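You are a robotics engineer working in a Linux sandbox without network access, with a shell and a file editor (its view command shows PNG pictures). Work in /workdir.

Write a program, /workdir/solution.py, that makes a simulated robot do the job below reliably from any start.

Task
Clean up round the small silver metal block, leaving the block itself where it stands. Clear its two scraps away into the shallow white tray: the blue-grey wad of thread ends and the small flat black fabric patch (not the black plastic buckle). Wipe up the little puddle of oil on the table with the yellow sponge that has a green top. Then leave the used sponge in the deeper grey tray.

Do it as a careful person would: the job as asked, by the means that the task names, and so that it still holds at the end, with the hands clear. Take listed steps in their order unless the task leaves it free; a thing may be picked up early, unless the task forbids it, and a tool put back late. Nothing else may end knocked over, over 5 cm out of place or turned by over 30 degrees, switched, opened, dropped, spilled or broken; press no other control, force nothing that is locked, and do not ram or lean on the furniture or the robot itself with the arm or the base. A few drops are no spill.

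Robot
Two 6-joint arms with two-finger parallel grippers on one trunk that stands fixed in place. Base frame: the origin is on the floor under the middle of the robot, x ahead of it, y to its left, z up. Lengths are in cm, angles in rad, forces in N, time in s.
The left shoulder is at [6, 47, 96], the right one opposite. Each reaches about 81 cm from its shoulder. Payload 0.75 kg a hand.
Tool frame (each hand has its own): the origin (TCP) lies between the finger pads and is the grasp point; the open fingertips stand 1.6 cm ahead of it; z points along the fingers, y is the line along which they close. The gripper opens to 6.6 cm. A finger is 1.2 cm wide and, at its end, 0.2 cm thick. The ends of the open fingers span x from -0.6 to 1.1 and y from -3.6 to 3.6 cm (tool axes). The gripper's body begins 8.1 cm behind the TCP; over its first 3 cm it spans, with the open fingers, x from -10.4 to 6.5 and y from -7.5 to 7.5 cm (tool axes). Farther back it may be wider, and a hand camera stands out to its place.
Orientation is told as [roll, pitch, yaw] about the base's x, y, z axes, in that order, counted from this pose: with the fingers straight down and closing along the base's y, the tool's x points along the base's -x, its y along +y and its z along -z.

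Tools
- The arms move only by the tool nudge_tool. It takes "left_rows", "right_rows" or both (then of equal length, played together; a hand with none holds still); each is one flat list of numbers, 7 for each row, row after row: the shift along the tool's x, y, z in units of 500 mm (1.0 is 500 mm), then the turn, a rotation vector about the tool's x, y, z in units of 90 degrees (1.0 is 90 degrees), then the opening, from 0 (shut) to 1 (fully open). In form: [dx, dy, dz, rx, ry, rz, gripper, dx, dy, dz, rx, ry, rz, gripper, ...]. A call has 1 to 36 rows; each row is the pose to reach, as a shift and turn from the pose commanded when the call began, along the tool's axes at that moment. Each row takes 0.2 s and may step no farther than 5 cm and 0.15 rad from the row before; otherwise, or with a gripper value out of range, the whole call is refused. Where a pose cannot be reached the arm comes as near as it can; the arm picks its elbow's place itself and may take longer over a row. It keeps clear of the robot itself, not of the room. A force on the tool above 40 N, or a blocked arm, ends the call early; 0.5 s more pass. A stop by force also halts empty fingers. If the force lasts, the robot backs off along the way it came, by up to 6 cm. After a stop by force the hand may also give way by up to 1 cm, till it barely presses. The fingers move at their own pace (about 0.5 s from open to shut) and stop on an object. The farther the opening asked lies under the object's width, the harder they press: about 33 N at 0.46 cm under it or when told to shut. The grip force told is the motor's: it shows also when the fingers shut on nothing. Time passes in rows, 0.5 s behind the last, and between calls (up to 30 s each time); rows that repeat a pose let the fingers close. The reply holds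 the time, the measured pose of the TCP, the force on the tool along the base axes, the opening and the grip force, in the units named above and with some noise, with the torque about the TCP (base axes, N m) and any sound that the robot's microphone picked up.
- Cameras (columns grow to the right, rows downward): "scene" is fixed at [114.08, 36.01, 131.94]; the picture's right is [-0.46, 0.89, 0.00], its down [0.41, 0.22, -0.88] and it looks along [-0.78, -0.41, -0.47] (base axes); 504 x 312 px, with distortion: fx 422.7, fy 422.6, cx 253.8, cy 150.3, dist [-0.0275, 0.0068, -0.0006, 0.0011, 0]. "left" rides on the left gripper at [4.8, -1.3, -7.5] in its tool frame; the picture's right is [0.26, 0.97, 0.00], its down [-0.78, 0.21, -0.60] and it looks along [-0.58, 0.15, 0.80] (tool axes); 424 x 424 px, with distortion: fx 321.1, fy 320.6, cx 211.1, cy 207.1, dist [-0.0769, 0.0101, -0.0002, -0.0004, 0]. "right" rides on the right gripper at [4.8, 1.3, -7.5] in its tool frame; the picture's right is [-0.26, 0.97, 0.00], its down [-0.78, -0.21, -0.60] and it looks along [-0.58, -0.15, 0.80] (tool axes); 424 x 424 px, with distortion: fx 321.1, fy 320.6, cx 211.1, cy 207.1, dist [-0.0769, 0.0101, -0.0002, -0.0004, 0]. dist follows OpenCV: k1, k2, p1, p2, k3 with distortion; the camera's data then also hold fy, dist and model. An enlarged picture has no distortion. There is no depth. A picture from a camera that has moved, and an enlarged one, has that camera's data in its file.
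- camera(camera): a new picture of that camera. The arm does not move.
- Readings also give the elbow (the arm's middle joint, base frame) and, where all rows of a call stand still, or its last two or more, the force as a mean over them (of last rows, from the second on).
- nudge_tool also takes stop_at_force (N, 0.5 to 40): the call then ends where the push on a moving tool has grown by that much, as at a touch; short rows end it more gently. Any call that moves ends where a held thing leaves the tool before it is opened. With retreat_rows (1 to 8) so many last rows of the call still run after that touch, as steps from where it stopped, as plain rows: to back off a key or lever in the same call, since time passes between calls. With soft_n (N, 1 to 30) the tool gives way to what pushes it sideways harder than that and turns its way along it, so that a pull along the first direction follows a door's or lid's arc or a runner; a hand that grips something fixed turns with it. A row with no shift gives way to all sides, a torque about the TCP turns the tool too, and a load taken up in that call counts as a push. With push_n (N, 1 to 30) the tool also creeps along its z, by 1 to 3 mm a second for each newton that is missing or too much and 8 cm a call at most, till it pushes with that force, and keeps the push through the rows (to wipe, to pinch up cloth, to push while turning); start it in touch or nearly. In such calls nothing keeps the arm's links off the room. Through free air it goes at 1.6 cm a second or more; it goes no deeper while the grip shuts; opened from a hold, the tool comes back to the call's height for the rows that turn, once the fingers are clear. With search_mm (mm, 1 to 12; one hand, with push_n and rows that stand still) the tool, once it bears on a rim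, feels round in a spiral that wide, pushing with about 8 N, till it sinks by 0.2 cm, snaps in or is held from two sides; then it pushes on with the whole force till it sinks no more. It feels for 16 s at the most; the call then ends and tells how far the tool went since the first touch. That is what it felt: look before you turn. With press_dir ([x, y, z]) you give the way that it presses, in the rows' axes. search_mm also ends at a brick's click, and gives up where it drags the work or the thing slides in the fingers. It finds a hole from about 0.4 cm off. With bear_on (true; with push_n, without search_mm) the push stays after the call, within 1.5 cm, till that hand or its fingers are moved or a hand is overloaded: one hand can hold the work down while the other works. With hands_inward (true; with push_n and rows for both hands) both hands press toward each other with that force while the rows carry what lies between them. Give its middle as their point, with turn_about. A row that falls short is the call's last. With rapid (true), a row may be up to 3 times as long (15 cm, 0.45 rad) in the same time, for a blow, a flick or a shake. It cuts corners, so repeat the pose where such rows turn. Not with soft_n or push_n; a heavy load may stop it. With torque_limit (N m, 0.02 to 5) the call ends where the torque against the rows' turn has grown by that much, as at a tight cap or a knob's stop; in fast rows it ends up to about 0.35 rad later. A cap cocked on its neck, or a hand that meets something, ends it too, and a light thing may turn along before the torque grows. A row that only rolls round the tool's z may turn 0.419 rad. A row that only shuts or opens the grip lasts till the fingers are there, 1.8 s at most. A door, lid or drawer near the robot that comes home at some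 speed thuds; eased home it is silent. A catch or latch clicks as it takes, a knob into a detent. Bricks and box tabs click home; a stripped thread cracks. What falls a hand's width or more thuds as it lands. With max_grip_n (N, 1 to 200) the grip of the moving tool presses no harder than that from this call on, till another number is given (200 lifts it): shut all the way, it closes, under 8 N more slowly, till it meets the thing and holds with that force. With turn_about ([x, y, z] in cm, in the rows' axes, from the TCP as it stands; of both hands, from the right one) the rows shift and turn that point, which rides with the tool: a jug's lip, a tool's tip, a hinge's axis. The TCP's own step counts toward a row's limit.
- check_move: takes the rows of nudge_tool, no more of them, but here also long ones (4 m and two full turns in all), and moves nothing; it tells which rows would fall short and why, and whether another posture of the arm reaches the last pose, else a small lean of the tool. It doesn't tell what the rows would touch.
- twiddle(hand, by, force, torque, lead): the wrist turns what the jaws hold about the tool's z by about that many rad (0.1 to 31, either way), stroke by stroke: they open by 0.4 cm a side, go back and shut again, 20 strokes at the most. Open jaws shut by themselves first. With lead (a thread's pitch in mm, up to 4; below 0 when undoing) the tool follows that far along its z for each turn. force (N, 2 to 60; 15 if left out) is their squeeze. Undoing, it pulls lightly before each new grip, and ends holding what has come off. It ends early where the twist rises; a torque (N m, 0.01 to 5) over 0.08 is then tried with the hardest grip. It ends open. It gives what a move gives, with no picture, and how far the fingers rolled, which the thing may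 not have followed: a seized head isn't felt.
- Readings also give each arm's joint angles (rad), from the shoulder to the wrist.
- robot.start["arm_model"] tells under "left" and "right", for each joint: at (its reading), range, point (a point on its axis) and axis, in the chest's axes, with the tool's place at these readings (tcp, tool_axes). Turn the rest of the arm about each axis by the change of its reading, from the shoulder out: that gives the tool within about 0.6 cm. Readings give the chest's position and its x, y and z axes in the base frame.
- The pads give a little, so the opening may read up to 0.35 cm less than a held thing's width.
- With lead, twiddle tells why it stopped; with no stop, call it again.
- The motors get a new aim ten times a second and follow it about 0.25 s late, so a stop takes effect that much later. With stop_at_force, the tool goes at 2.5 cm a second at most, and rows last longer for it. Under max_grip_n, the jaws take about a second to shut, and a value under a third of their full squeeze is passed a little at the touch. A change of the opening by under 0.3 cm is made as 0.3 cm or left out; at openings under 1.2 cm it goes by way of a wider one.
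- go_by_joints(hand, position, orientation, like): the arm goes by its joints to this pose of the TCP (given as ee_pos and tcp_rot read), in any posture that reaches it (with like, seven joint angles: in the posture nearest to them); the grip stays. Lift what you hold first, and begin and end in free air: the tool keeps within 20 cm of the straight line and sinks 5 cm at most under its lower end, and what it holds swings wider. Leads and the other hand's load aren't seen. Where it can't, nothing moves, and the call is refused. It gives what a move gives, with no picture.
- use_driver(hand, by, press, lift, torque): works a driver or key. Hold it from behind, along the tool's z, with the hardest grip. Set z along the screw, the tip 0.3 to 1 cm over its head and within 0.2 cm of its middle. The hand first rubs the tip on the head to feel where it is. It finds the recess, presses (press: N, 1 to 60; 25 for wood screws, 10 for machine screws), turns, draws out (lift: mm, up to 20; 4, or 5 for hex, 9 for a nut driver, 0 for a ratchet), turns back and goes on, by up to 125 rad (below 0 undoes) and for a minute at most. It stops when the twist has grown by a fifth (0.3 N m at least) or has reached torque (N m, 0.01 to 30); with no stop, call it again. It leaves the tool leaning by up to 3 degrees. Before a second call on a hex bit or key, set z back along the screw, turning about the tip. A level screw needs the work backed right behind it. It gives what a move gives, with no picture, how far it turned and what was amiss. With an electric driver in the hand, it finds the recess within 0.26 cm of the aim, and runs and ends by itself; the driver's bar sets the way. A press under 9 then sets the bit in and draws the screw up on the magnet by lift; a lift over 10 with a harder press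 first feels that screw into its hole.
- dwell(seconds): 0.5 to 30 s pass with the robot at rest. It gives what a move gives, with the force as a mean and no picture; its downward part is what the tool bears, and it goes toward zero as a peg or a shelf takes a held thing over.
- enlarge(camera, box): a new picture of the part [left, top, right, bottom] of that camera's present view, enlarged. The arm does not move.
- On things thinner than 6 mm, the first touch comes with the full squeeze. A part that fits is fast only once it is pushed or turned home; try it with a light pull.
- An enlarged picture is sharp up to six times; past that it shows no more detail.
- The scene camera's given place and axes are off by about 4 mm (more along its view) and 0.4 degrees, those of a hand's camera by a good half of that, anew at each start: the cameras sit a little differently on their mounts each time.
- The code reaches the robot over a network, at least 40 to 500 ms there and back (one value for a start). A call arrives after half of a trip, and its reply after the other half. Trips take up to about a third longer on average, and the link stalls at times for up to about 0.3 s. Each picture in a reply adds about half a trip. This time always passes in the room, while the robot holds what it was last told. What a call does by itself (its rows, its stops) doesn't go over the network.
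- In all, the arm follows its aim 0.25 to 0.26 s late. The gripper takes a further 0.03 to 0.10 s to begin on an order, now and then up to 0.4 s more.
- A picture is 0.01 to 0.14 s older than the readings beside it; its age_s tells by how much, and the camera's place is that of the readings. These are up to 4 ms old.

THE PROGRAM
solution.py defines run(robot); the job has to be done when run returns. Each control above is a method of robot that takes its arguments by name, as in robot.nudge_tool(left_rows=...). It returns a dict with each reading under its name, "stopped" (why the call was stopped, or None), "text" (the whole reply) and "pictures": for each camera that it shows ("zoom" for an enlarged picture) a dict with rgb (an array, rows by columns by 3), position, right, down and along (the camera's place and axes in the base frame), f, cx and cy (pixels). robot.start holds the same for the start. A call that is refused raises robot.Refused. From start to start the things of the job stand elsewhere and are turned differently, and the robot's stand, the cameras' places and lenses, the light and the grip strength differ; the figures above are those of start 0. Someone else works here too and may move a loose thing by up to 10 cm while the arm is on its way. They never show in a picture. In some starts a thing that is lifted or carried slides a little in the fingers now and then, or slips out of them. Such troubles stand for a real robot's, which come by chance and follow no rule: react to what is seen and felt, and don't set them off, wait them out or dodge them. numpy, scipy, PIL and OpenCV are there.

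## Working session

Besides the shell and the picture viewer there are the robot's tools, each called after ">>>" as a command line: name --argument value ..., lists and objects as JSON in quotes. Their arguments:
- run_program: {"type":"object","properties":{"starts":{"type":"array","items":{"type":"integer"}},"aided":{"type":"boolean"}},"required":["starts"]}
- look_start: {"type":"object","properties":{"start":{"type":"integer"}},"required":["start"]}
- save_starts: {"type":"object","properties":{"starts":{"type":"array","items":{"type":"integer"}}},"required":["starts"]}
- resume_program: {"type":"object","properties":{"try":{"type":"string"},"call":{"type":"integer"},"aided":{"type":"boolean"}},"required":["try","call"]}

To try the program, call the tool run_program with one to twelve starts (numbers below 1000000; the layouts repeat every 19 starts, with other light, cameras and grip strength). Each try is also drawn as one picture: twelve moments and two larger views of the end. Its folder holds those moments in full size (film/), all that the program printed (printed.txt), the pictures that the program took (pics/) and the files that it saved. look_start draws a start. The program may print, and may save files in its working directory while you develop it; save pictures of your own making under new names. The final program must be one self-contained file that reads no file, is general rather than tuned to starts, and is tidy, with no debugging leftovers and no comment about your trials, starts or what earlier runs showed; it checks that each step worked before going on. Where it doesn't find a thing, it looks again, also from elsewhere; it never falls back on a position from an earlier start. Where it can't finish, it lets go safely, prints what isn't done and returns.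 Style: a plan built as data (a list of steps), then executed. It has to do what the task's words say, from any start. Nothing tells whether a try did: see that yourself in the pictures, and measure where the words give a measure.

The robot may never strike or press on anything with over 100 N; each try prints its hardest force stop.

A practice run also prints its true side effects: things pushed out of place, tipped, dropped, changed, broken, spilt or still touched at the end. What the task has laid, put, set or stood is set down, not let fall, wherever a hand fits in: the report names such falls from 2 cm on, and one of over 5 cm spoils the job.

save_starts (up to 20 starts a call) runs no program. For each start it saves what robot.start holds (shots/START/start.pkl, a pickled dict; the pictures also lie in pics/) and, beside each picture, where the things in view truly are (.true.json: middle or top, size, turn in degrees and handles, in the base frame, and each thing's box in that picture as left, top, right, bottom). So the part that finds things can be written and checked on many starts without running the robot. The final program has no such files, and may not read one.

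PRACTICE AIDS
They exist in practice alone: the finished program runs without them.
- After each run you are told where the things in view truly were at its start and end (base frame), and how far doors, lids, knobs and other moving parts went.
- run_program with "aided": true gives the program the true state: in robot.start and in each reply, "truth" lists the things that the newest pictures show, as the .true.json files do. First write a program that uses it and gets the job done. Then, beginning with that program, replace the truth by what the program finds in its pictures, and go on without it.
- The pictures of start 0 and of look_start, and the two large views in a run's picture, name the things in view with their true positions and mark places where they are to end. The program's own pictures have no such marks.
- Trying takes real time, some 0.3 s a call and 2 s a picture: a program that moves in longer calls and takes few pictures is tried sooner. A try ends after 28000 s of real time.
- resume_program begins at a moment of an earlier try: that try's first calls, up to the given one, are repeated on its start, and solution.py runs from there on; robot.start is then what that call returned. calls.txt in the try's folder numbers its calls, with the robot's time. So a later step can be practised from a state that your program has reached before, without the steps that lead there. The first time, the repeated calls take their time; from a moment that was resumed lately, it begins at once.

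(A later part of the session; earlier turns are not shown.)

```bash
cd /workdir && ls src dev && wc -l src/*.py && cat dev/build.sh && cat src/a_head.py src/b_things.py src/c_shot.py src/d_kin.py
```

```text
dev:
D.pkl
base.py
blockD.pkl
build.sh
e1.py
e2.py
e3.py
ed.py
ends.py
err_003_start0.pkl
err_003_start7.pkl
ex_slip.py
ex_sponge.py
ex_survey.py
fit0.py
geo.py
lib.py
mkset.py
q.py
sheet.py
t1.py
t10.py
t11.py
t12.py
t13.py
t14.py
t15.py
t16.py
t17.py
t18.py
t19.py
t2.py
t20.py
t21.py
t22.py
t23.py
t24.py
t25.py
t26.py
t27.py
t28.py
t29.py
t3.py
t30.py
t31.py
t31b.py
t32.py
t33.py
t34.py
t35.py
t36.py
t37.py
t38.py
t39.py
t4.py
t40.py
t41.py
t42.py
t43.py
t44.py
t5.py
t6.py
t7.py
t8.py
t9.py
wrap.py
x1.py
x2.py
x3.py

src:
a_head.py
b_things.py
c_shot.py
d_kin.py
e_world.py
f_eyes.py
g_arm.py
h_choose.py
i_job.py
  113 src/a_head.py
   83 src/b_things.py
  212 src/c_shot.py
   58 src/d_kin.py
  188 src/e_world.py
  230 src/f_eyes.py
  153 src/g_arm.py
  208 src/h_choose.py
  356 src/i_job.py
 1601 total
#!/bin/bash
# usage: build.sh [extra files]
cd /workdir; cat src/[a-z]_*.py "$@" > solution.py; python3 -c "import ast;ast.parse(open('/workdir/solution.py').read())"; wc -l solution.py
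"""Clear two scraps off a metal block, wipe up a puddle of oil and put the sponge away.

The things are found by fitting their outlines in the pictures.  One Kalman filter holds their places
together with the errors of the cameras and of the arms' readings, so that every look through a hand's
camera also tells where that hand truly is.  Lengths are in cm and angles in rad, in the base frame.
"""
from collections import namedtuple
from contextlib import suppress
from itertools import product

import cv2
import numpy as np
from scipy.spatial.transform import Rotation

DEG = np.pi / 180
UP = np.array([0.0, 0.0, 1.0])
TABLE = 80.0                                # height of the table top
WORK_AREA = ((38.0, 82.0), (-52.0, 48.0))   # the part of it that is searched, in x and y
TRAY_FLOOR = 0.35
OPEN = 6.6                                  # widest opening of a gripper


class Trouble(Exception):
    """A step did not work out."""


class Overload(Trouble):
    """A move ended at the force limit."""


class Slip(Trouble):
    """A move ended because a held thing left the fingers."""


# ---------------------------------------------------------------- geometry

def turn(rotvec):
    return Rotation.from_rotvec(rotvec).as_matrix()


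def turn_between(start, end):
    return Rotation.from_matrix(end @ start.T).as_rotvec()


def about_y(angle):
    c, s = np.cos(angle), np.sin(angle)
    return np.array([[c, 0, s], [0, 1, 0], [-s, 0, c]])


def about_z(angle):
    c, s = np.cos(angle), np.sin(angle)
    return np.array([[c, -s, 0], [s, c, 0], [0, 0, 1]])


def wrap(angle, period=2 * np.pi):
    return (angle + period / 2) % period - period / 2


def heading(angle):
    return np.array([np.cos(angle), np.sin(angle), 0.0])


def ring(length, width, radius, z):
    """Points round a rectangle with rounded corners."""
    points = []
    for k, (sx, sy) in enumerate([(1, 1), (-1, 1), (-1, -1), (1, -1)]):
        for angle in np.linspace(k, k + 1, 5) * np.pi / 2:
            points.append([sx * (length / 2 - radius), sy * (width / 2 - radius), z] + radius * heading(angle))
    return np.array(points)


def slab(length, width, bottom, top, radius, bevel):
    """Points on a box with rounded corners and edges."""
    rings = []
    for angle in np.linspace(0, np.pi / 2, 5):
        inset, rise = bevel * (1 - np.cos(angle)), bevel * (1 - np.sin(angle))
        rings += [ring(length - 2 * inset, width - 2 * inset, max(radius - inset, 0.01), z)
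                  for z in (bottom + rise, top - rise)]
    return np.vstack(rings)


def pose_at(position, yaw=0.0, lean=(0.0, 0.0)):
    """The pose of a thing: the middle of its underside, its yaw and the level rotation vector by which it leans."""
    return np.array([*position, yaw, *lean])


def shifted(pose, shift):
    return pose_at(pose[:3] + shift, pose[3], pose[4:])


def lean_of(pose):
    return turn([*pose[4:], 0]) if pose[4:].any() else np.eye(3)


def attitude(pose):
    return lean_of(pose) @ about_z(pose[3])


def placed(points, pose):
    """A thing's own points in the base frame."""
    return points @ attitude(pose).T + pose[:3]


def same_place(pose, other, distance, angle):
    return np.linalg.norm(pose[:2] - other[:2]) < distance and abs(wrap(pose[3] - other[3], np.pi)) < angle


def outside(points, pose, size):
    """How far points lie outside the footprint of a thing; below zero inside it."""
    local = np.abs((points[..., :2] - pose[:2]) @ about_z(pose[3])[:2, :2]) - np.array(size[:2]) / 2
    return np.linalg.norm(np.maximum(local, 0), axis=-1) + np.minimum(local.max(-1), 0)


# ---------------------------------------------------------------- how the things look

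# Ranges of log brightness, log red/green and log blue/green, each counted from the table's.
COLOURS = {
    'white': ((-0.35, 0.50), (0.01, 0.08), (-0.16, -0.05)),
    'grey': ((-0.90, -0.12), (-0.02, 0.03), (-0.07, 0.00)),
    'silver': ((-0.60, 0.25), (-0.02, 0.05), (-0.10, -0.01)),
    'black': ((-4.00, -1.00), (-0.05, 0.06), (-0.12, 0.03)),
    'blue': ((-1.50, -0.30), (-0.07, 0.01), (0.07, 0.30)),
    'shaded blue': ((-2.60, -0.30), (-0.07, 0.02), (0.07, 0.30)),
    'green': ((-1.60, -0.10), (-0.70, -0.14), (-0.70, -0.14)),
    'yellow': ((-1.30, -0.10), (0.05, 0.25), (-1.30, -0.42)),
    'oil': ((-0.55, -0.02), (-0.04, 0.05), (-0.36, -0.12)),
}
COLOUR_SLACK = (0.1, 0.02, 0.02)
PALE = ('white', 'grey', 'silver')

# An edge is the outline of some points, inside which a mix of red, green and blue is higher than outside.
# Its side is +1 where only the part facing the camera shows, -1 for the far part and 0 for all of it.
# With a lining, it counts only where that colour ends at it, so shadows and reflections do not.
# A kind of thing has its colour at some spots, may be hidden by some colours and things, and strays from
# its edges by its slack.
Edge = namedtuple('Edge', 'points mix side lining', defaults=[None])
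Kind = namedtuple('Kind', 'size body edges colour spots hidden_by slack')
BRIGHT, DARK, DULL = (1.5, 1.0, 0.0), (-1.5, -1.0, 0.0), (2.0, 0.0, -3.2)
WARM, COOL = (7.0, 0.0, -7.0), (-9.0, 0.0, 8.6)
STRONG = ('black', 'blue', 'green', 'yellow')


def solid(size, radius, bevel, mix, colour, hidden_by, slack):
    body = slab(size[0], size[1], 0, size[2], radius, bevel)
    spots = ring(size[0] * 0.6, size[1] * 0.6, size[1] * 0.25, size[2])
    return Kind(size, body, [Edge(body, mix, 0)], colour, spots, hidden_by, slack)


def tray(size, mix, colour):
    kind = solid(size, 1.0, 0.2, mix, colour, STRONG + ('block',), 0.12)
    rim = [Edge(ring(size[0] - 0.15, size[1] - 0.15, 1.0, size[2] - 0.1), BRIGHT, 1),
           Edge(ring(size[0] - 0.7, size[1] - 0.7, 0.7, size[2] - 0.1), DARK, -1)]
    return kind._replace(edges=rim + kind.edges, spots=np.vstack([kind.spots, kind.spots * [1.5, 1.5, 1]]))


def wad(size, radius, bevel, slack):
    kind = solid(size, radius, bevel, COOL, 'blue', (), slack)
    return kind._replace(edges=[Edge(kind.body, COOL, 0, 'shaded blue')])


def sponge():
    kind = solid((9.5, 6.5, 3.2), 0.8, 0.2, (0.0, 2.0, -2.6), 'green', (), 0.05)
    return kind._replace(edges=kind.edges + [Edge(slab(9.5, 6.5, 2.35, 3.2, 0.8, 0.2), (-2.6, 2.0, 0.0), 1)])


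def block():
    kind = solid((12.0, 7.0, 2.2), 0.4, 0.3, WARM, 'silver', STRONG + ('white tray', 'grey tray'), 0.12)
    edges = [Edge(ring(12.0, 7.0, 0.4, 2.0), WARM, 0), Edge(ring(11.85, 6.85, 0.4, 0.22), BRIGHT, 1)]
    return kind._replace(edges=edges, spots=ring(11, 6, 0.3, 2.2))


KINDS = {
    'sponge': sponge(),
    'block': block(),
    'white tray': tray((19.0, 15.0, 1.8), (8.0, 0.0, -6.5), 'white'),
    'grey tray': tray((16.0, 13.0, 3.5), DULL, 'grey'),
    'wad': wad((7.0, 5.0, 3.0), 1.5, 1.33, 0.08),
    'patch': solid((5.0, 4.0, 0.6), 0.2, 0.2, (-0.3, -0.3, -0.3), 'black', ('blue',), 0.04),
}
SPONGE_IN_TRAY = KINDS['sponge']._replace(edges=[Edge(KINDS['sponge'].edges[1].points, (-2.4, 2.6, -0.2), 0)])
SQUEEZED_WAD = wad((7.0, 4.9, 3.0), 0.3, 0.25, 0.15)
SHAPES = {'wad': (KINDS['wad'], SQUEEZED_WAD)}      # what a thing may look like once the fingers have been at it
SCRAPS = ('wad', 'patch')
STANDING = {'block', 'white tray', 'grey tray'}

# The outline of an open finger, and convex parts that wrap the hand, in the tool frame.
FINGER = np.array([(0.9, 3.31, 1.72), (-0.07, 3.26, 1.61), (2.42, 5.91, -5.22), (-2.24, 3.81, -4.99)])
FINGERS = Kind(None, FINGER, [Edge(FINGER * [1, side, 1], (-0.3, -0.3, -0.3), 0) for side in (1, -1)],
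               'black', None, (), 0.03)
FINGER_COVER = np.array([(x, y, 1.9) for x in (-0.25, 1.1) for y in (3.15, 3.6)]
                        + [(x, y, -6.5) for x in (-3.0, 2.8) for y in (3.3, 7.0)])
HAND_COVER = np.array([(x, y, z) for x, y, z in
                       [(4, 8, -7), (4, -8, -7), (-3, 8, -7), (-3, -8, -7), (7, 3, -7), (7, -3, -7),
                        (-11, 3, -9), (-11, -3, -9), (5, 5, -23), (5, -5, -23), (-7, 5, -23), (-7, -5, -23)]], float)


# ---------------------------------------------------------------- pictures

# What a fit tells: the thing's shift and turn from a pose, their covariance, and how much of it matched.
Sighting = namedtuple('Sighting', 'kind pose offset covariance quality seen')


class Shot:
    """An undistorted picture, with its colours counted from the table's, seen from a given place."""

    def __init__(self, picture, camera, position, axes, robot_parts, things):
        self.camera, self.position, self.axes = camera, position, axes
        self.focal = np.array([picture['f'], picture.get('fy', picture['f'])])
        self.centre = np.array([picture['cx'], picture['cy']])
        rgb = picture['rgb']
        if 'dist' in picture:
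            lens = np.array([[self.focal[0], 0, self.centre[0]], [0, self.focal[1], self.centre[1]], [0, 0, 1]])
            rgb = cv2.undistort(rgb, lens, np.array(picture['dist'], float))
        self.height, self.width = rgb.shape[:2]
        self.hidden, self.things = self.covered(robot_parts), things
        rgb = rgb.astype(np.float32)
        smooth = cv2.GaussianBlur(rgb, (0, 0), 1.0) + 8
        table = self.table_colour(smooth, self.hidden | self.covered(things.values()))
        self.rgb = rgb / (table - 8)
        log = np.log(smooth / table)
        self.tones = np.dstack([log.mean(2), log[..., 0] - log[..., 1], log[..., 2] - log[..., 1]])
        self.maps = {}

    def table_colour(self, rgb, taken):
        """The table is the bluest of the bright things in the work area."""
        area = self.covered([np.array([[x, y, TABLE] for x in np.linspace(*WORK_AREA[0], 30)
                                       for y in np.linspace(*WORK_AREA[1], 60)])]) > taken
        pixels = rgb[area] if area.sum() > 500 else rgb.reshape(-1, 3)
        pixels = pixels[pixels[:, 1] > 0.65 * np.percentile(pixels[:, 1], 90)]
        blueness = pixels[:, 2] / pixels[:, 0]
        return np.median(pixels[blueness >= np.percentile(blueness, 60)], axis=0)

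    def depth(self, points):
        return (points - self.position) @ self.axes[:, 2]

    def project(self, points):
        local = (points - self.position) @ self.axes
        return self.centre + self.focal * local[..., :2] / np.maximum(local[..., 2:], 0.3)

    def scale(self, point):
        """Pixels per cm at a point."""
        return self.focal[0] / max(self.depth(point), 3.0)

    def covered(self, bodies):
        """Mask of convex bodies, each given by its points."""
        mask = np.zeros((self.height, self.width), np.uint8)
        for points in bodies:
            points = points[self.depth(points) > 0.5]
            if len(points) > 2:
                corners = np.clip(self.project(points), -2e4, 2e4).round().astype(np.int32)
                cv2.fillConvexPoly(mask, cv2.convexHull(corners), 1)
        return mask

    def likeness(self, colour):
        if colour not in self.maps:
            low, high = np.array(COLOURS[colour], np.float32).T
            excess = (self.tones - np.clip(self.tones, low, high)) / np.float32(COLOUR_SLACK)
            self.maps[colour] = np.exp(-0.5 * (excess ** 2).sum(2))
        return self.maps[colour]

    def feature(self, mix, blur):
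        key = (mix, round(blur, 1))
        if key not in self.maps:
            self.maps[key] = cv2.GaussianBlur(self.rgb @ np.float32(mix), (0, 0), key[1])
        return self.maps[key]

    def clear(self, kind):
        """Mask of where neither the robot nor other things stand in the way of a kind of thing."""
        if kind.hidden_by not in self.maps:
            blocked = self.hidden | self.covered(self.things[name] for name in self.things.keys() & kind.hidden_by)
            for colour in COLOURS.keys() & kind.hidden_by:
                blocked |= cv2.morphologyEx(np.uint8(self.likeness(colour) > 0.6), cv2.MORPH_OPEN, np.ones((3, 3)))
            clear = 1 - cv2.dilate(blocked, np.ones((5, 5))).astype(np.float32)
            clear[:3] = clear[-3:] = clear[:, :3] = clear[:, -3:] = 0
            self.maps[kind.hidden_by] = clear
        return self.maps[kind.hidden_by]

    @staticmethod
    def sample(image, pixels):
        flat = np.float32(pixels).reshape(-1, pixels.shape[-2], 2)
        return cv2.remap(image, flat, None, cv2.INTER_LINEAR).reshape(pixels.shape[:-1])

    def lined(self, edge, pixels, outward):
        """How far the lining of an edge shows a step inward of some pixels and not a step outward."""
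        if edge.lining is None:
            return np.ones(pixels.shape[:-1])
        inner, outer = (self.sample(self.likeness(edge.lining), pixels + side * outward) for side in (-1, 1))
        return 0.15 + 0.85 * inner * (1 - outer)

    def outline(self, points, side, count):
        """Evenly spread points on the outline of a convex body, with their outward normals in the picture."""
        pixels = self.project(points)
        order = cv2.convexHull(np.float32(pixels), returnPoints=False)[:, 0]
        order = np.append(order, order[0])
        steps = np.diff(pixels[order], axis=0)
        lengths = np.linalg.norm(steps, axis=1) + 1e-9
        ends = np.cumsum(lengths)
        at = (np.arange(count) + 0.5) / count * ends[-1]
        part = np.searchsorted(ends, at)
        rest = (ends[part] - at) / lengths[part]
        first, second = points[order[part]], points[order[part + 1]]
        share = rest * self.depth(second) / (rest * self.depth(second) + (1 - rest) * self.depth(first))
        spots = second + share[:, None] * (first - second)
        normals = steps[part, ::-1] * [1, -1] / lengths[part, None]
        keep = self.depth(spots) > 2.0
        if side:
            outward = np.cross(second - first, UP)
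            outward *= np.sign(np.sum(outward * (spots - points.mean(0)), 1))[:, None]
            view = (self.position - spots) / np.linalg.norm(self.position - spots, axis=1)[:, None]
            keep &= side * np.sum(outward * view, 1) > 0.08 * np.linalg.norm(outward, axis=1)
        return spots[keep], normals[keep]

    def share_in_view(self, kind, pose):
        body = placed(kind.body, pose)
        if self.depth(body).min() < 1.0:
            return 0.0
        return self.sample(self.clear(kind), self.project(self.outline(body, 0, 48)[0][None])).sum() / 48

    def colour_share(self, kind, pixels):
        weight = self.sample(self.clear(kind), pixels)
        return (weight * self.sample(self.likeness(kind.colour), pixels)).sum(1) / (weight.sum(1) + 1)

    def search(self, kind, centre, plane, radius, step, turns):
        """The best few scores (about 0 to 1) and poses of a thing, shifted in a plane and turned from a centre pose."""
        line = np.arange(-round(radius / step), round(radius / step) + 1) * step
        shifts = np.stack(np.meshgrid(line, line), -1).reshape(-1, 1, 2) @ plane
        scale = self.scale(centre[:3])
        gap = float(np.clip(0.4 * step * scale, 1.2, 8.0))
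        found = [(0.0, centre)]
        for pose in (pose_at(centre[:3], centre[3] + angle, centre[4:]) for angle in turns):
            if self.depth(placed(kind.body, pose)).min() < 2.0:
                continue
            matched, seen, total = 0.0, 0.0, 0
            for edge in kind.edges:
                spots, normals = self.outline(placed(edge.points, pose), edge.side, 48)
                if len(spots):
                    pixels = self.project(spots + shifts)
                    image, weight = self.feature(edge.mix, 0.6 * gap), self.sample(self.clear(kind), pixels)
                    rise = self.sample(image, pixels - gap * normals) - self.sample(image, pixels + gap * normals)
                    matched += (weight * self.lined(edge, pixels, 2 * gap * normals) * np.tanh(rise / 0.25)).sum(1)
                    seen += weight.sum(1)
                    total += len(spots)
            within = self.colour_share(kind, self.project(placed(kind.spots, pose) + shifts))
            score = matched / (0.7 * seen + 0.3 * total + 1e-6) * (0.25 + 0.75 * within)
            if kind.colour not in PALE:
                spots, normals = self.outline(placed(kind.body, pose), 0, 24)
                score *= 1 - 0.8 * self.colour_share(kind, self.project(spots + shifts) + scale * normals)
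            found += [(score[k], shifted(pose, shifts[k, 0])) for k in np.argsort(-score)[:12]]
        best = []
        for score, pose in sorted(found, key=lambda place: -place[0])[:60]:
            if not any(same_place(pose, other, 1.2, 15 * DEG) for _, other in best):
                best.append((score, pose))
        return best[:4]

    def edge_points(self, kind, position, axes, reach):
        """Points of a thing's edges, their normals and where the picture shows each; also the share in view."""
        found, total, seen = [], 0, 0
        along = np.arange(-reach - 1.5, reach + 1.6, 0.5)
        for edge in kind.edges:
            spots, normals = self.outline(edge.points @ axes.T + position, edge.side, 120)
            total += len(spots)
            if len(spots):
                keep = self.sample(self.clear(kind), self.project(spots)) > 0.9
                spots, normals = spots[keep], normals[keep]
            if not len(spots):
                continue
            seen += len(spots)
            pixels = self.project(spots)
            rays = pixels[:, None] + along[:, None] * normals[:, None]
            profile = self.sample(self.feature(edge.mix, 0.8), rays)
            rise = (profile[:, :-4] - profile[:, 4:]) * self.lined(edge, rays[:, 2:-2], 4 * normals[:, None])
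            peak = np.argmax(rise * np.exp(-0.5 * (along[2:-2] / reach) ** 2), 1).clip(1, rise.shape[1] - 2)
            before, top, after = (rise[np.arange(len(spots)), peak + k] for k in (-1, 0, 1))
            fine = np.clip(0.5 * (before - after) / np.minimum(before - 2 * top + after, -1e-6), -1, 1)
            shown = pixels + (along[2:-2][peak] + 0.5 * fine)[:, None] * normals
            found.append(np.hstack([spots, normals, shown])[top > 0.08])
        found = np.vstack(found + [np.zeros((0, 7))])
        return found[:, :3], found[:, 3:5], found[:, 5:], seen, total

    def fit(self, kind, pose):
        """Fit a thing's edges in all six degrees of freedom, starting from a pose."""
        scale = self.scale(pose[:3])
        noise = np.hypot(0.4, kind.slack * scale)
        prior = np.diag(1 / np.array([3, 3, 1.0, 3 * DEG, 3 * DEG, 20 * DEG]) ** 2)
        offset = np.zeros(6)
        for span in (0.7, 0.6, 0.45, 0.3, 0.3, 0.2, 0.15, 0.15):
            reach = max(2.0, span * scale)
            position, axes = pose[:3] + offset[:3], turn(offset[3:]) @ attitude(pose)
            spots, normals, shown, seen, total = self.edge_points(kind, position, axes, reach)
            if len(spots) < 12:
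                return None
            pixels = self.project(spots)
            miss = np.sum((shown - pixels) * normals, 1)
            slope = np.stack([np.sum((self.project(spots + 0.01 * d) - pixels) * normals, 1) / 0.01
                              for d in np.eye(3)], 1)
            slope = np.hstack([slope, np.cross(spots - position, slope)])
            change = np.zeros(6)
            for _ in range(4):
                rest = miss - slope @ change
                weight = 1 / (1 + (rest / max(noise, 0.3 * reach)) ** 2) * 16 / total / noise ** 2
                information = slope.T @ (weight[:, None] * slope)
                change = np.linalg.solve(information + prior, slope.T @ (weight * miss) - prior @ offset)
            offset = offset + change
        covariance = np.linalg.inv(information + 0.02 * prior)
        offset = covariance @ (information + prior) @ offset
        return Sighting(kind, pose, offset, covariance, np.sum(np.abs(rest) < 2 * noise) / seen, seen / total)


# ---------------------------------------------------------------- kinematics

SHOULDERS = {'left': np.array([6.0, 47.0, 96.0]), 'right': np.array([6.0, -47.0, 96.0])}
UPPER_ARM, FOREARM, HAND = 30.594, 30.0, 20.0


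def tilted(azimuth, tilt):
    """Tool axes with the fingers closing level and pointing down, but tilted out toward an azimuth."""
    return about_z(azimuth) @ about_y(np.pi - tilt)


def elbow_and_wrist(hand, joints):
    plane = about_z(joints[0])
    elbow = SHOULDERS[hand] + UPPER_ARM * plane @ about_y(joints[1])[:, 2]
    return elbow, elbow + FOREARM * plane @ about_y(joints[1] + joints[2])[:, 2]


def forward(hand, joints):
    """Tool position and axes for the joints: swing, shoulder, elbow, forearm roll, wrist bend and spin."""
    swing, shoulder, elbow, roll, bend, spin = joints
    axes = about_z(swing) @ about_y(shoulder + elbow) @ about_z(roll) @ about_y(bend) @ about_z(spin)
    return elbow_and_wrist(hand, joints)[1] + HAND * axes[:, 2], axes


def inverse(hand, position, axes):
    """The joints for a tool pose, with the elbow up; a pose out of reach gives a straight arm."""
    wrist = position - HAND * axes[:, 2] - SHOULDERS[hand]
    reach, slope = np.linalg.norm(wrist), np.arctan2(np.hypot(wrist[0], wrist[1]), wrist[2])
    swing = np.arctan2(wrist[1], wrist[0])
    shoulder = slope - np.arccos(min(1, (UPPER_ARM ** 2 + reach ** 2 - FOREARM ** 2) / (2 * UPPER_ARM * reach)))
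    forearm = slope + np.arccos(min(1, (FOREARM ** 2 + reach ** 2 - UPPER_ARM ** 2) / (2 * FOREARM * reach)))
    rest = (about_z(swing) @ about_y(forearm)).T @ axes
    return np.array([swing, shoulder, forearm - shoulder, np.arctan2(rest[1, 2], rest[0, 2]),
                     np.arccos(np.clip(rest[2, 2], -1, 1)), np.arctan2(rest[2, 1], -rest[2, 0])])


def strain(joints):
    """How awkward a posture is: below 1 it is clear of a straight arm, a straight wrist and the joints' ends."""
    _, shoulder, elbow, roll, bend, spin = joints
    return max(0.0, (0.85 - elbow) / 0.5, (elbow - 2.4) / 0.35, (0.65 - bend) / 0.4, (bend - 1.8) / 0.25,
               (abs(roll) - 1.8) / 0.7, (abs(spin) - 2.3) / 0.5, (shoulder - 1.2) / 0.17)


def read_pose(reply, hand):
    axes = Rotation.from_euler('xyz', reply[hand + '_tcp_rot']).as_matrix() @ about_y(np.pi)
    return np.array(reply[hand + '_ee_pos'], float), axes


def picture_pose(picture):
    axes = Rotation.from_matrix(np.column_stack([picture['right'], picture['down'], picture['along']]))
    return np.array(picture['position'], float), axes.as_matrix()


def displaced(pose, error):
    """A position and axes after a shift and a turn."""
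    return pose[0] + error[:3], turn(error[3:]) @ pose[1]
```

```bash
cd /workdir && cat src/e_world.py src/f_eyes.py
```

```text
# ---------------------------------------------------------------- what is known

SCENE_ERROR = np.array([0.5] * 3 + [0.4 * DEG] * 3)
MOUNT_ERROR = np.array([0.22] * 3 + [0.25 * DEG] * 3)
JOINT_ERROR = np.array([1.2, 1.5, 1.8, 2.0, 2.2, 2.5]) * DEG
DRIFT_ERROR = np.array([0.3] * 3 + [0.5 * DEG] * 3)     # what the joints' errors leave unexplained
DRIFT_LENGTH = 60.0                                     # travel over which the drift changes
FIT_ERROR = 0.03
SURPRISE = 30.0                                         # squared Mahalanobis distance that is not believed


class World:
    """A Kalman filter over the poses of the things and the errors of the cameras and the arms."""

    def __init__(self, start):
        self.mean, self.covariance, self.slots = np.zeros(0), np.zeros((0, 0)), {}
        self.kinds = dict(KINDS)
        self.lying, self.touched = set(), set()
        self.held = {}
        self.joints, self.opening = {}, {}
        self.mounts = {'scene': picture_pose(start['pictures']['scene'])}
        self.reset('scene', 0, SCENE_ERROR)
        for hand in SHOULDERS:
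            (tool, tool_axes), (lens, lens_axes) = read_pose(start, hand), picture_pose(start['pictures'][hand])
            self.mounts[hand] = (lens - tool) @ tool_axes, tool_axes.T @ lens_axes
            self.joints[hand] = inverse(hand, tool, tool_axes)
            self.reset(hand + ' mount', 0, MOUNT_ERROR)
            self.reset(hand + ' joints', 0, JOINT_ERROR)
            self.reset(hand + ' drift', 0, DRIFT_ERROR)
        self.note(start)

    def __getitem__(self, name):
        return self.mean[self.slots[name]]

    def reset(self, name, value, spread):
        if name not in self.slots:
            self.slots[name] = len(self.mean) + np.arange(len(spread))
            self.mean = np.pad(self.mean, (0, len(spread)))
            self.covariance = np.pad(self.covariance, (0, len(spread)))
        slots = self.slots[name]
        self.mean[slots] = value
        self.covariance[slots] = self.covariance[:, slots] = 0
        self.loosen(name, spread)

    def loosen(self, name, spread):
        self.covariance[self.slots[name], self.slots[name]] += np.square(spread)

    def jostle(self, name, spread):
        """Note that a thing may have shifted a little."""
        self.loosen(name, [spread, spread, 0, 0.1 * spread, 0, 0])

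    def lay(self, name, pose, spread):
        """Note that a thing lies about at a pose."""
        height, lean = (0.3, 6 * DEG) if pose[4:].any() else (0.04, 0)
        self.reset(name, pose, [spread, spread, height, min(0.15 * spread, 0.5), lean, lean])
        self.lying.add(name)

    def note(self, reply):
        """Take in the readings after a move."""
        for hand in SHOULDERS:
            before, now = forward(hand, self.joints[hand]), read_pose(reply, hand)
            travel = np.linalg.norm(now[0] - before[0]) + HAND * np.linalg.norm(turn_between(before[1], now[1]))
            kept, slots = np.exp(-travel / DRIFT_LENGTH), self.slots[hand + ' drift']
            self.mean[slots] *= kept
            self.covariance[slots] *= kept
            self.covariance[:, slots] *= kept
            self.loosen(hand + ' drift', DRIFT_ERROR * np.sqrt(1 - kept ** 2))
            self.joints[hand], self.opening[hand] = inverse(hand, *now), reply[hand + '_grip_width']

    def tool(self, hand, joints=None):
        """Where a tool truly is, at the present readings or at others."""
        joints = self.joints[hand] if joints is None else joints
        return displaced(forward(hand, joints + self[hand + ' joints']), self[hand + ' drift'])

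    def joints_for(self, hand, position, axes):
        """The readings at which a tool truly has a pose."""
        return inverse(hand, *displaced((position, axes), -self[hand + ' drift'])) - self[hand + ' joints']

    def lens(self, camera):
        if camera == 'scene':
            return displaced(self.mounts[camera], self[camera])
        (tool, tool_axes), (lens, axes) = self.tool(camera), displaced(self.mounts[camera], self[camera + ' mount'])
        return tool + tool_axes @ lens, tool_axes @ axes

    def body(self, name):
        return placed(self.kinds[name].body, self[name])

    def robot_parts(self, camera):
        """Convex bodies that wrap the arms and what they hold."""
        parts, cube = [], slab(9, 9, -4.5, 4.5, 2, 2)
        for hand in SHOULDERS:
            position, axes = self.tool(hand)
            finger = FINGER_COVER - [0, (OPEN - self.opening[hand]) / 2, 0]
            own = [finger, finger * [1, -1, 1]] + ([self.held[hand]] if hand in self.held else [])
            if hand != camera:
                elbow, wrist = elbow_and_wrist(hand, self.joints[hand])
                parts += [np.vstack([cube + elbow, cube + end]) for end in (wrist, SHOULDERS[hand])]
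                own.append(HAND_COVER)
            parts += [points @ axes.T + position for points in own]
        return parts

    def surface(self, name):
        """Height of the face of a thing on which others can lie."""
        return self[name][2] + (TRAY_FLOOR if 'tray' in name else KINDS[name].size[2])

    def support(self, name, point):
        """Height of the surface on which a thing at a point would lie; only a handled one may lie on a loose one."""
        bearers = self.lying - {name} if name in self.touched else set() if name in STANDING else self.lying & STANDING
        return max((self.surface(other) for other in bearers if outside(point, self[other], KINDS[other].size) < 0),
                   default=TABLE)

    def touch(self, point):
        """Note that fingers are at work at a point."""
        for name in self.lying - {'block'}:
            if outside(point, self[name], KINDS[name].size) < 5:
                self.jostle(name, 0.6)

    def ground(self, points, margin, but=()):
        """Height of the tallest thing within a margin of each of some points."""
        heights = np.full(points.shape[:-1], TABLE)
        for name in self.lying - set(but):
            pose, size = self[name], self.kinds[name].size
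            away = outside(points, pose, size)
            top = np.where(away < -0.6 - margin, TRAY_FLOOR, size[2]) if 'tray' in name else size[2]
            heights = np.where(away < margin, np.maximum(heights, pose[2] + top), heights)
        return heights

    def linearised(self, predict, names):
        value = predict()
        slope = np.zeros((len(value), len(self.mean)))
        slots = np.concatenate([self.slots[name] for name in names])
        for slot in slots[self.covariance[slots, slots] > 0]:
            self.mean[slot] += 1e-5
            slope[:, slot] = (predict() - value) / 1e-5
            self.mean[slot] -= 1e-5
        return value, slope

    def update(self, predict, names, measured, noise):
        """Take in a measurement, unless it is too surprising."""
        prior = self.mean.copy()
        for _ in range(2):
            value, slope = self.linearised(predict, names)
            news = measured - value - slope @ (prior - self.mean)
            spread = slope @ self.covariance @ slope.T + noise
            gain = np.linalg.solve(spread, slope @ self.covariance).T
            self.mean = prior + gain @ news
        if news @ np.linalg.solve(spread, news) > SURPRISE:
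            self.mean = prior
            return False
        self.covariance -= gain @ spread @ gain.T
        return True

    def seeming(self, shot, name, pose):
        """A function that tells how far from a pose a thing should seem in a shot, and the states it rests on."""
        def predict():
            (lens, axes), thing = self.lens(shot.camera), self[name]
            seen = shot.axes @ axes.T
            return np.append(shot.position + seen @ (thing[:3] - lens) - pose[:3],
                             turn_between(attitude(pose), seen @ attitude(thing)))
        errors = [''] if shot.camera == 'scene' else [' mount', ' joints', ' drift']
        return predict, [name] + [shot.camera + error for error in errors]

    def doubt(self, shot, name):
        """Covariance of where a thing should seem to be in a shot."""
        slope = self.linearised(*self.seeming(shot, name, self[name]))[1]
        return slope @ self.covariance @ slope.T

    def observe(self, shot, name, sighting):
        kind = self.kinds[name] = sighting.kind
        noise = sighting.covariance + np.diag(np.repeat([FIT_ERROR, 2 * kind.slack / kind.size[1]], 3) ** 2)
        believed = self.update(*self.seeming(shot, name, sighting.pose), sighting.offset, noise)
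        shot.position, shot.axes = self.lens(shot.camera)
        return believed

    def calibrate_mount(self, hand, picture):
        """Learn how a hand's camera sits from where it sees its own open fingers."""
        shot = Shot(picture, hand, *self.lens(hand), [], {})
        shot.position, shot.axes = self.mounts[hand]
        sighting = shot.fit(FINGERS, pose_at(np.zeros(3)))
        if sighting is None or sighting.quality < 0.6:
            return False

        def predict():
            lens, axes = displaced(self.mounts[hand], self[hand + ' mount'])
            return np.append(shot.position - shot.axes @ axes.T @ lens, turn_between(axes, shot.axes))
        return self.update(predict, [hand + ' mount'], sighting.offset, sighting.covariance)


# ---------------------------------------------------------------- looking

LEVEL = np.eye(3)[:2]
MIDDLE = np.append(np.mean(WORK_AREA, axis=1), TABLE)
EVERYWHERE = 56.0       # radius of a search that takes in the whole work area
NEARBY = 14.0           # radius of a search for a thing that was moved or dropped
LEANS = [size * DEG * heading(angle)[:2] for size in (16, 32) for angle in np.arange(0, 360, 45) * DEG]
OIL_GRID = 0.15

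# What is asked of a sighting: how far round a place to search at least, and the shares that match and that show.
Demand = namedtuple('Demand', 'radius quality seen')
TARGET = Demand(2.5, 0.65, 0.15)
LANDMARK = Demand(1.0, 0.7, 0.3)
FIND = Demand(0.8, 0.68, 0.3)
CERTAIN = 0.92          # a share of matching edges that no rival sighting is likely to beat


def evidence(sighting):
    """The share of a thing's outline that matches, less twice the share that does not; leaning counts against it."""
    return sighting.seen * (3 * sighting.quality - 2) - 0.12 * sighting.pose[4:].any()


def area(points):
    """The area that some points of the oil's grid stand for."""
    return len(points) * OIL_GRID ** 2


class Eyes:
    """Takes pictures, finds things in them and keeps the world up to date."""

    def __init__(self, robot, world):
        self.robot, self.world = robot, world

    def shot(self, camera, picture):
        world = self.world
        return Shot(picture, camera, *world.lens(camera), world.robot_parts(camera),
                    {name: world.body(name) for name in world.lying})

    def take(self, camera):
        return self.shot(camera, self.robot.camera(camera=camera)['pictures'][camera])

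    def overview(self):
        """The first picture of the scene, which serves to aim enlarged ones."""
        return self.shot('scene', self.robot.start['pictures']['scene'])

    def zoom(self, point, radius):
        """An enlarged picture of the scene round a point."""
        whole = self.overview()
        size = np.array([whole.width, whole.height])
        half = size * min(0.5, max(radius * whole.scale(point[:3]) / whole.width, 0.09))
        middle = np.clip(whole.project(point[:3]), half, size - half)
        box = [int(value) for value in np.append(middle - half, middle + half)]
        return self.shot('scene', self.robot.enlarge(camera='scene', box=box)['pictures']['zoom'])

    def closer(self, shot, point, radius):
        return self.zoom(point, radius) if shot.camera == 'scene' else shot

    @staticmethod
    def match(shot, kind, demand, score, pose):
        """The sighting that a search's result leads to, if it is good enough."""
        sighting = shot.fit(kind, pose) if score > 0.25 else None
        return sighting if sighting and sighting.quality > demand.quality and sighting.seen > demand.seen else None

    def track(self, shot, name, demand):
        """Whether a shot shows a thing about where it is thought to be."""
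        world = self.world
        kind, pose = world.kinds[name], world[name]
        if shot.share_in_view(kind, pose) < demand.seen:
            return False
        across = np.linalg.svd((pose[:3] - shot.position)[None])[2][1:]
        doubt = world.doubt(shot, name)
        radius = np.clip(3 * np.sqrt(np.linalg.eigvalsh(across @ doubt[:3, :3] @ across.T)[-1]), demand.radius, 8.0)
        count = 1 + min(int(np.sqrt(doubt[5, 5]) / (2 * DEG)), 12)
        found = shot.search(kind, pose, across, radius, max(0.25, radius / 14), np.arange(-count, count + 1) * 5 * DEG)
        sighting = self.match(shot, kind, demand, *found[0])
        if sighting is None:
            return False
        world.jostle(name, 0.03)
        believed = world.observe(shot, name, sighting)
        if demand is TARGET and not believed:
            world.loosen(name, [1.0, 1.0, 0.05, 10 * DEG, 0, 0])
            return world.observe(shot, name, sighting)
        return believed

    def look(self, hand, name=None):
        """Learn where a hand is from what its camera shows, and tell whether it shows one thing in its place."""
        shot = self.take(hand)
        for other in KINDS:
            if other != name and other in self.world.lying:
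                self.track(shot, other, LANDMARK)
        return name in self.world.lying and self.track(shot, name, TARGET)

    def candidates(self, shot, name, centre, radius):
        """Scores and poses of the places round a centre where a shot may show a thing, the best first."""
        kind, found = self.world.kinds[name], []
        tile = 14.0 if shot.camera == 'scene' and radius > NEARBY else 7.0
        line = np.arange(-np.ceil(radius / tile - 0.5), np.ceil(radius / tile - 0.5) + 1) * tile
        yaws = np.arange(0, 180, 15 if kind.size[0] < 9 else 7.5) * DEG
        (near, far), (right, left) = WORK_AREA
        for middle in (np.array([centre[0] + x, centre[1] + y, TABLE]) for x in line for y in line):
            if not (near - 3 < middle[0] < far + 3 and right - 3 < middle[1] < left + 3):
                continue
            if shot.covered([middle + slab(tile, tile, 0, 1, 0.1, 0.1)]).any():
                score, pose = shot.search(kind, pose_at(middle), LEVEL, tile / 2, 0.7, yaws)[0]
                pose = self.rested(shot, name, pose)
                if np.linalg.norm(pose[:2] - centre[:2]) < radius and self.is_free(name, pose):
                    found.append((score, pose))
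        return sorted(found, key=lambda candidate: -candidate[0])

    def is_free(self, name, pose):
        """Whether a thing could lie at a pose, as far as the others of its sort go."""
        world = self.world
        return all(outside(pose, world[other], KINDS[other].size) > 1 or abs(pose[2] - world[other][2]) > 2.5
                   for other in world.lying - {name} if (other in STANDING) == (name in STANDING))

    @staticmethod
    def lifted(shot, name, pose, height):
        """Where a thing that seems to have a pose would be if its underside were at a height."""
        sight = shot.position - pose[:3] - KINDS[name].size[2] / 2 * UP
        return shifted(pose, (height - pose[2]) * sight / sight[2])

    def rested(self, shot, name, pose):
        """A pose on the table, moved along the line of sight onto whatever stands in that line."""
        for height in sorted(map(self.world.surface, self.world.lying), reverse=True):
            if self.world.support(name, self.lifted(shot, name, pose, height)) == height:
                return self.lifted(shot, name, pose, height)
        return pose

    def propped(self, shot, name, pose):
        """A leaning pose, moved along the line of sight until its lowest corner rests on the table or in a tray."""
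        corner = min(placed(self.world.kinds[name].body, pose), key=lambda point: point[2])
        return self.lifted(shot, name, pose, min(self.world.support(name, corner), TABLE + TRAY_FLOOR)
                           + pose[2] - corner[2])

    def sighting_at(self, shot, kind, pose):
        found = shot.search(kind, pose, LEVEL, FIND.radius, 0.2, np.arange(-4, 5, 2) * DEG)
        return shot, self.match(shot, kind, FIND, *found[0])

    def leaning_sightings(self, shot, name, pose):
        """Sightings of a thing that leans on something near a pose."""
        kind, yaws = self.world.kinds[name], np.arange(0, 180, 10) * DEG
        found = [shot.search(kind, self.propped(shot, name, pose_at(pose[:3], 0, lean)), LEVEL, 2.8, 0.4, yaws)[0]
                 for lean in LEANS]
        for score, pose in sorted(found, key=lambda place: -place[0])[:4]:
            for _ in range(4):
                if sighting := shot.fit(kind, pose):
                    axes = turn(sighting.offset[3:]) @ attitude(pose)
                    lean = np.cross(UP, axes[:, 2])[:2] / np.sinc(np.arccos(min(axes[2, 2], 1)) / np.pi)
                    yaw = turn_between(np.eye(3), turn([*-lean, 0]) @ axes)[2]
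                    pose = self.propped(shot, name, pose_at(pose[:3] + sighting.offset[:3], yaw, lean))
            if np.linalg.norm(pose[4:]) > 8 * DEG:
                yield shot, self.match(shot, kind, FIND, score, pose)

    def sightings_near(self, shot, name, candidates):
        """Close shots of the best of some candidates, each with a sighting of the thing, turned any way, or None."""
        known, touched = self.world.kinds[name], name in self.world.touched
        for centre in [pose for score, pose in candidates[:3] if score > 0.3]:
            close = self.closer(shot, centre, 8 + known.size[0] / 2)
            for kind in [known] + [shape for shape in SHAPES.get(name, ()) if touched and shape is not known]:
                found = close.search(kind, centre, LEVEL, max(3.0, kind.size[1] / 3), 0.4, np.arange(0, 180, 4) * DEG)
                yield from (self.sighting_at(close, kind, pose) for score, pose in found
                            if score > 0.6 * found[0][0] and self.is_free(name, pose))
            if touched:
                yield from self.leaning_sightings(close, name, centre)

    def adopt(self, name, sightings):
        """Take the best of some sightings for a thing's place, if there is any; an earlier one has the edge."""
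        world, best = self.world, None
        for shot, sighting in sightings:
            if sighting and (best is None or evidence(sighting) > evidence(best[2]) + 0.08):
                best = shot, name, sighting
                if sighting.quality > CERTAIN:
                    break
        if best is None:
            return False
        if name in world.lying and same_place(best[2].pose, world[name], 1.2, 6 * DEG) and world.observe(*best):
            return True
        world.lay(name, best[2].pose, 4.0)
        return world.observe(*best)

    def find(self, shot, name, centre, radius):
        """Whether a shot shows a thing anywhere round a centre."""
        return self.adopt(name, self.sightings_near(shot, name, self.candidates(shot, name, centre, radius)))

    def find_again(self, name):
        """Whether the scene shows a thing in its place or, if that place is in view, near it."""
        def sightings():
            close = self.zoom(pose, 8 + half)
            yield self.sighting_at(close, kind, pose)
            if close.share_in_view(kind, pose) > 0.5:
                wide = self.zoom(pose, NEARBY + half)
                yield from self.sightings_near(wide, name, self.candidates(wide, name, pose, NEARBY))

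        kind, pose, half = self.world.kinds[name], self.world[name], KINDS[name].size[0] / 2
        self.world.jostle(name, 0.2)
        return self.adopt(name, sightings())

    def find_block(self, shot):
        """Whether a shot shows the block under the two scraps, which are far easier to spot."""
        def sightings():
            for _, seeming in self.candidates(shot, 'wad', MIDDLE, EVERYWHERE)[:3]:
                top = self.lifted(shot, 'wad', seeming, TABLE + kind.size[2])
                close = self.closer(shot, top, 14)
                scraps = np.array([close.search(KINDS[name], top, LEVEL, 9.0, 0.5, np.arange(0, 180, 10) * DEG)[0][1]
                                   for name in SCRAPS])
                under = pose_at([*scraps.mean(0)[:2], TABLE], np.arctan2(*(scraps[0] - scraps[1])[1::-1]))
                for _, pose in close.search(kind, under, LEVEL, 3.0, 0.3, np.arange(-48, 49, 3) * DEG):
                    if outside(scraps, pose, kind.size).max() < -1.2:
                        yield self.sighting_at(close, kind, pose)

        kind = KINDS['block']
        return self.adopt('block', sightings())

    def bare(self, shot, points):
        """Which of some points of the table a shot shows, with nothing in the way."""
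        things = [placed(self.world.kinds[name].body * [1.1, 1.1, 1.05], self.world[name]) for name in self.world.lying]
        return shot.sample(np.float32(1 - (shot.hidden | shot.covered(things))), shot.project(points)) > 0.9

    def oil(self, shot, centre, radius):
        """The points of the oiliest stretch of table round a centre."""
        line = np.arange(-radius, radius + 0.01, OIL_GRID)
        grid = np.stack(np.meshgrid(centre[0] + line, centre[1] + line, [TABLE]), -1)[:, :, 0]
        pixels = shot.project(grid)
        oily = np.uint8(self.bare(shot, grid) & (shot.sample(shot.likeness('oil'), pixels) > 0.5))
        count, labels = cv2.connectedComponents(cv2.morphologyEx(oily, cv2.MORPH_OPEN, np.ones((2, 2))))
        tint = np.minimum(shot.sample(shot.tones[..., 2].copy(), pixels), 0)
        weights = np.bincount(labels.ravel(), tint.ravel() ** 4)
        return grid[labels == (1 + np.argmax(weights[1:]) if count > 1 else -1)]
```

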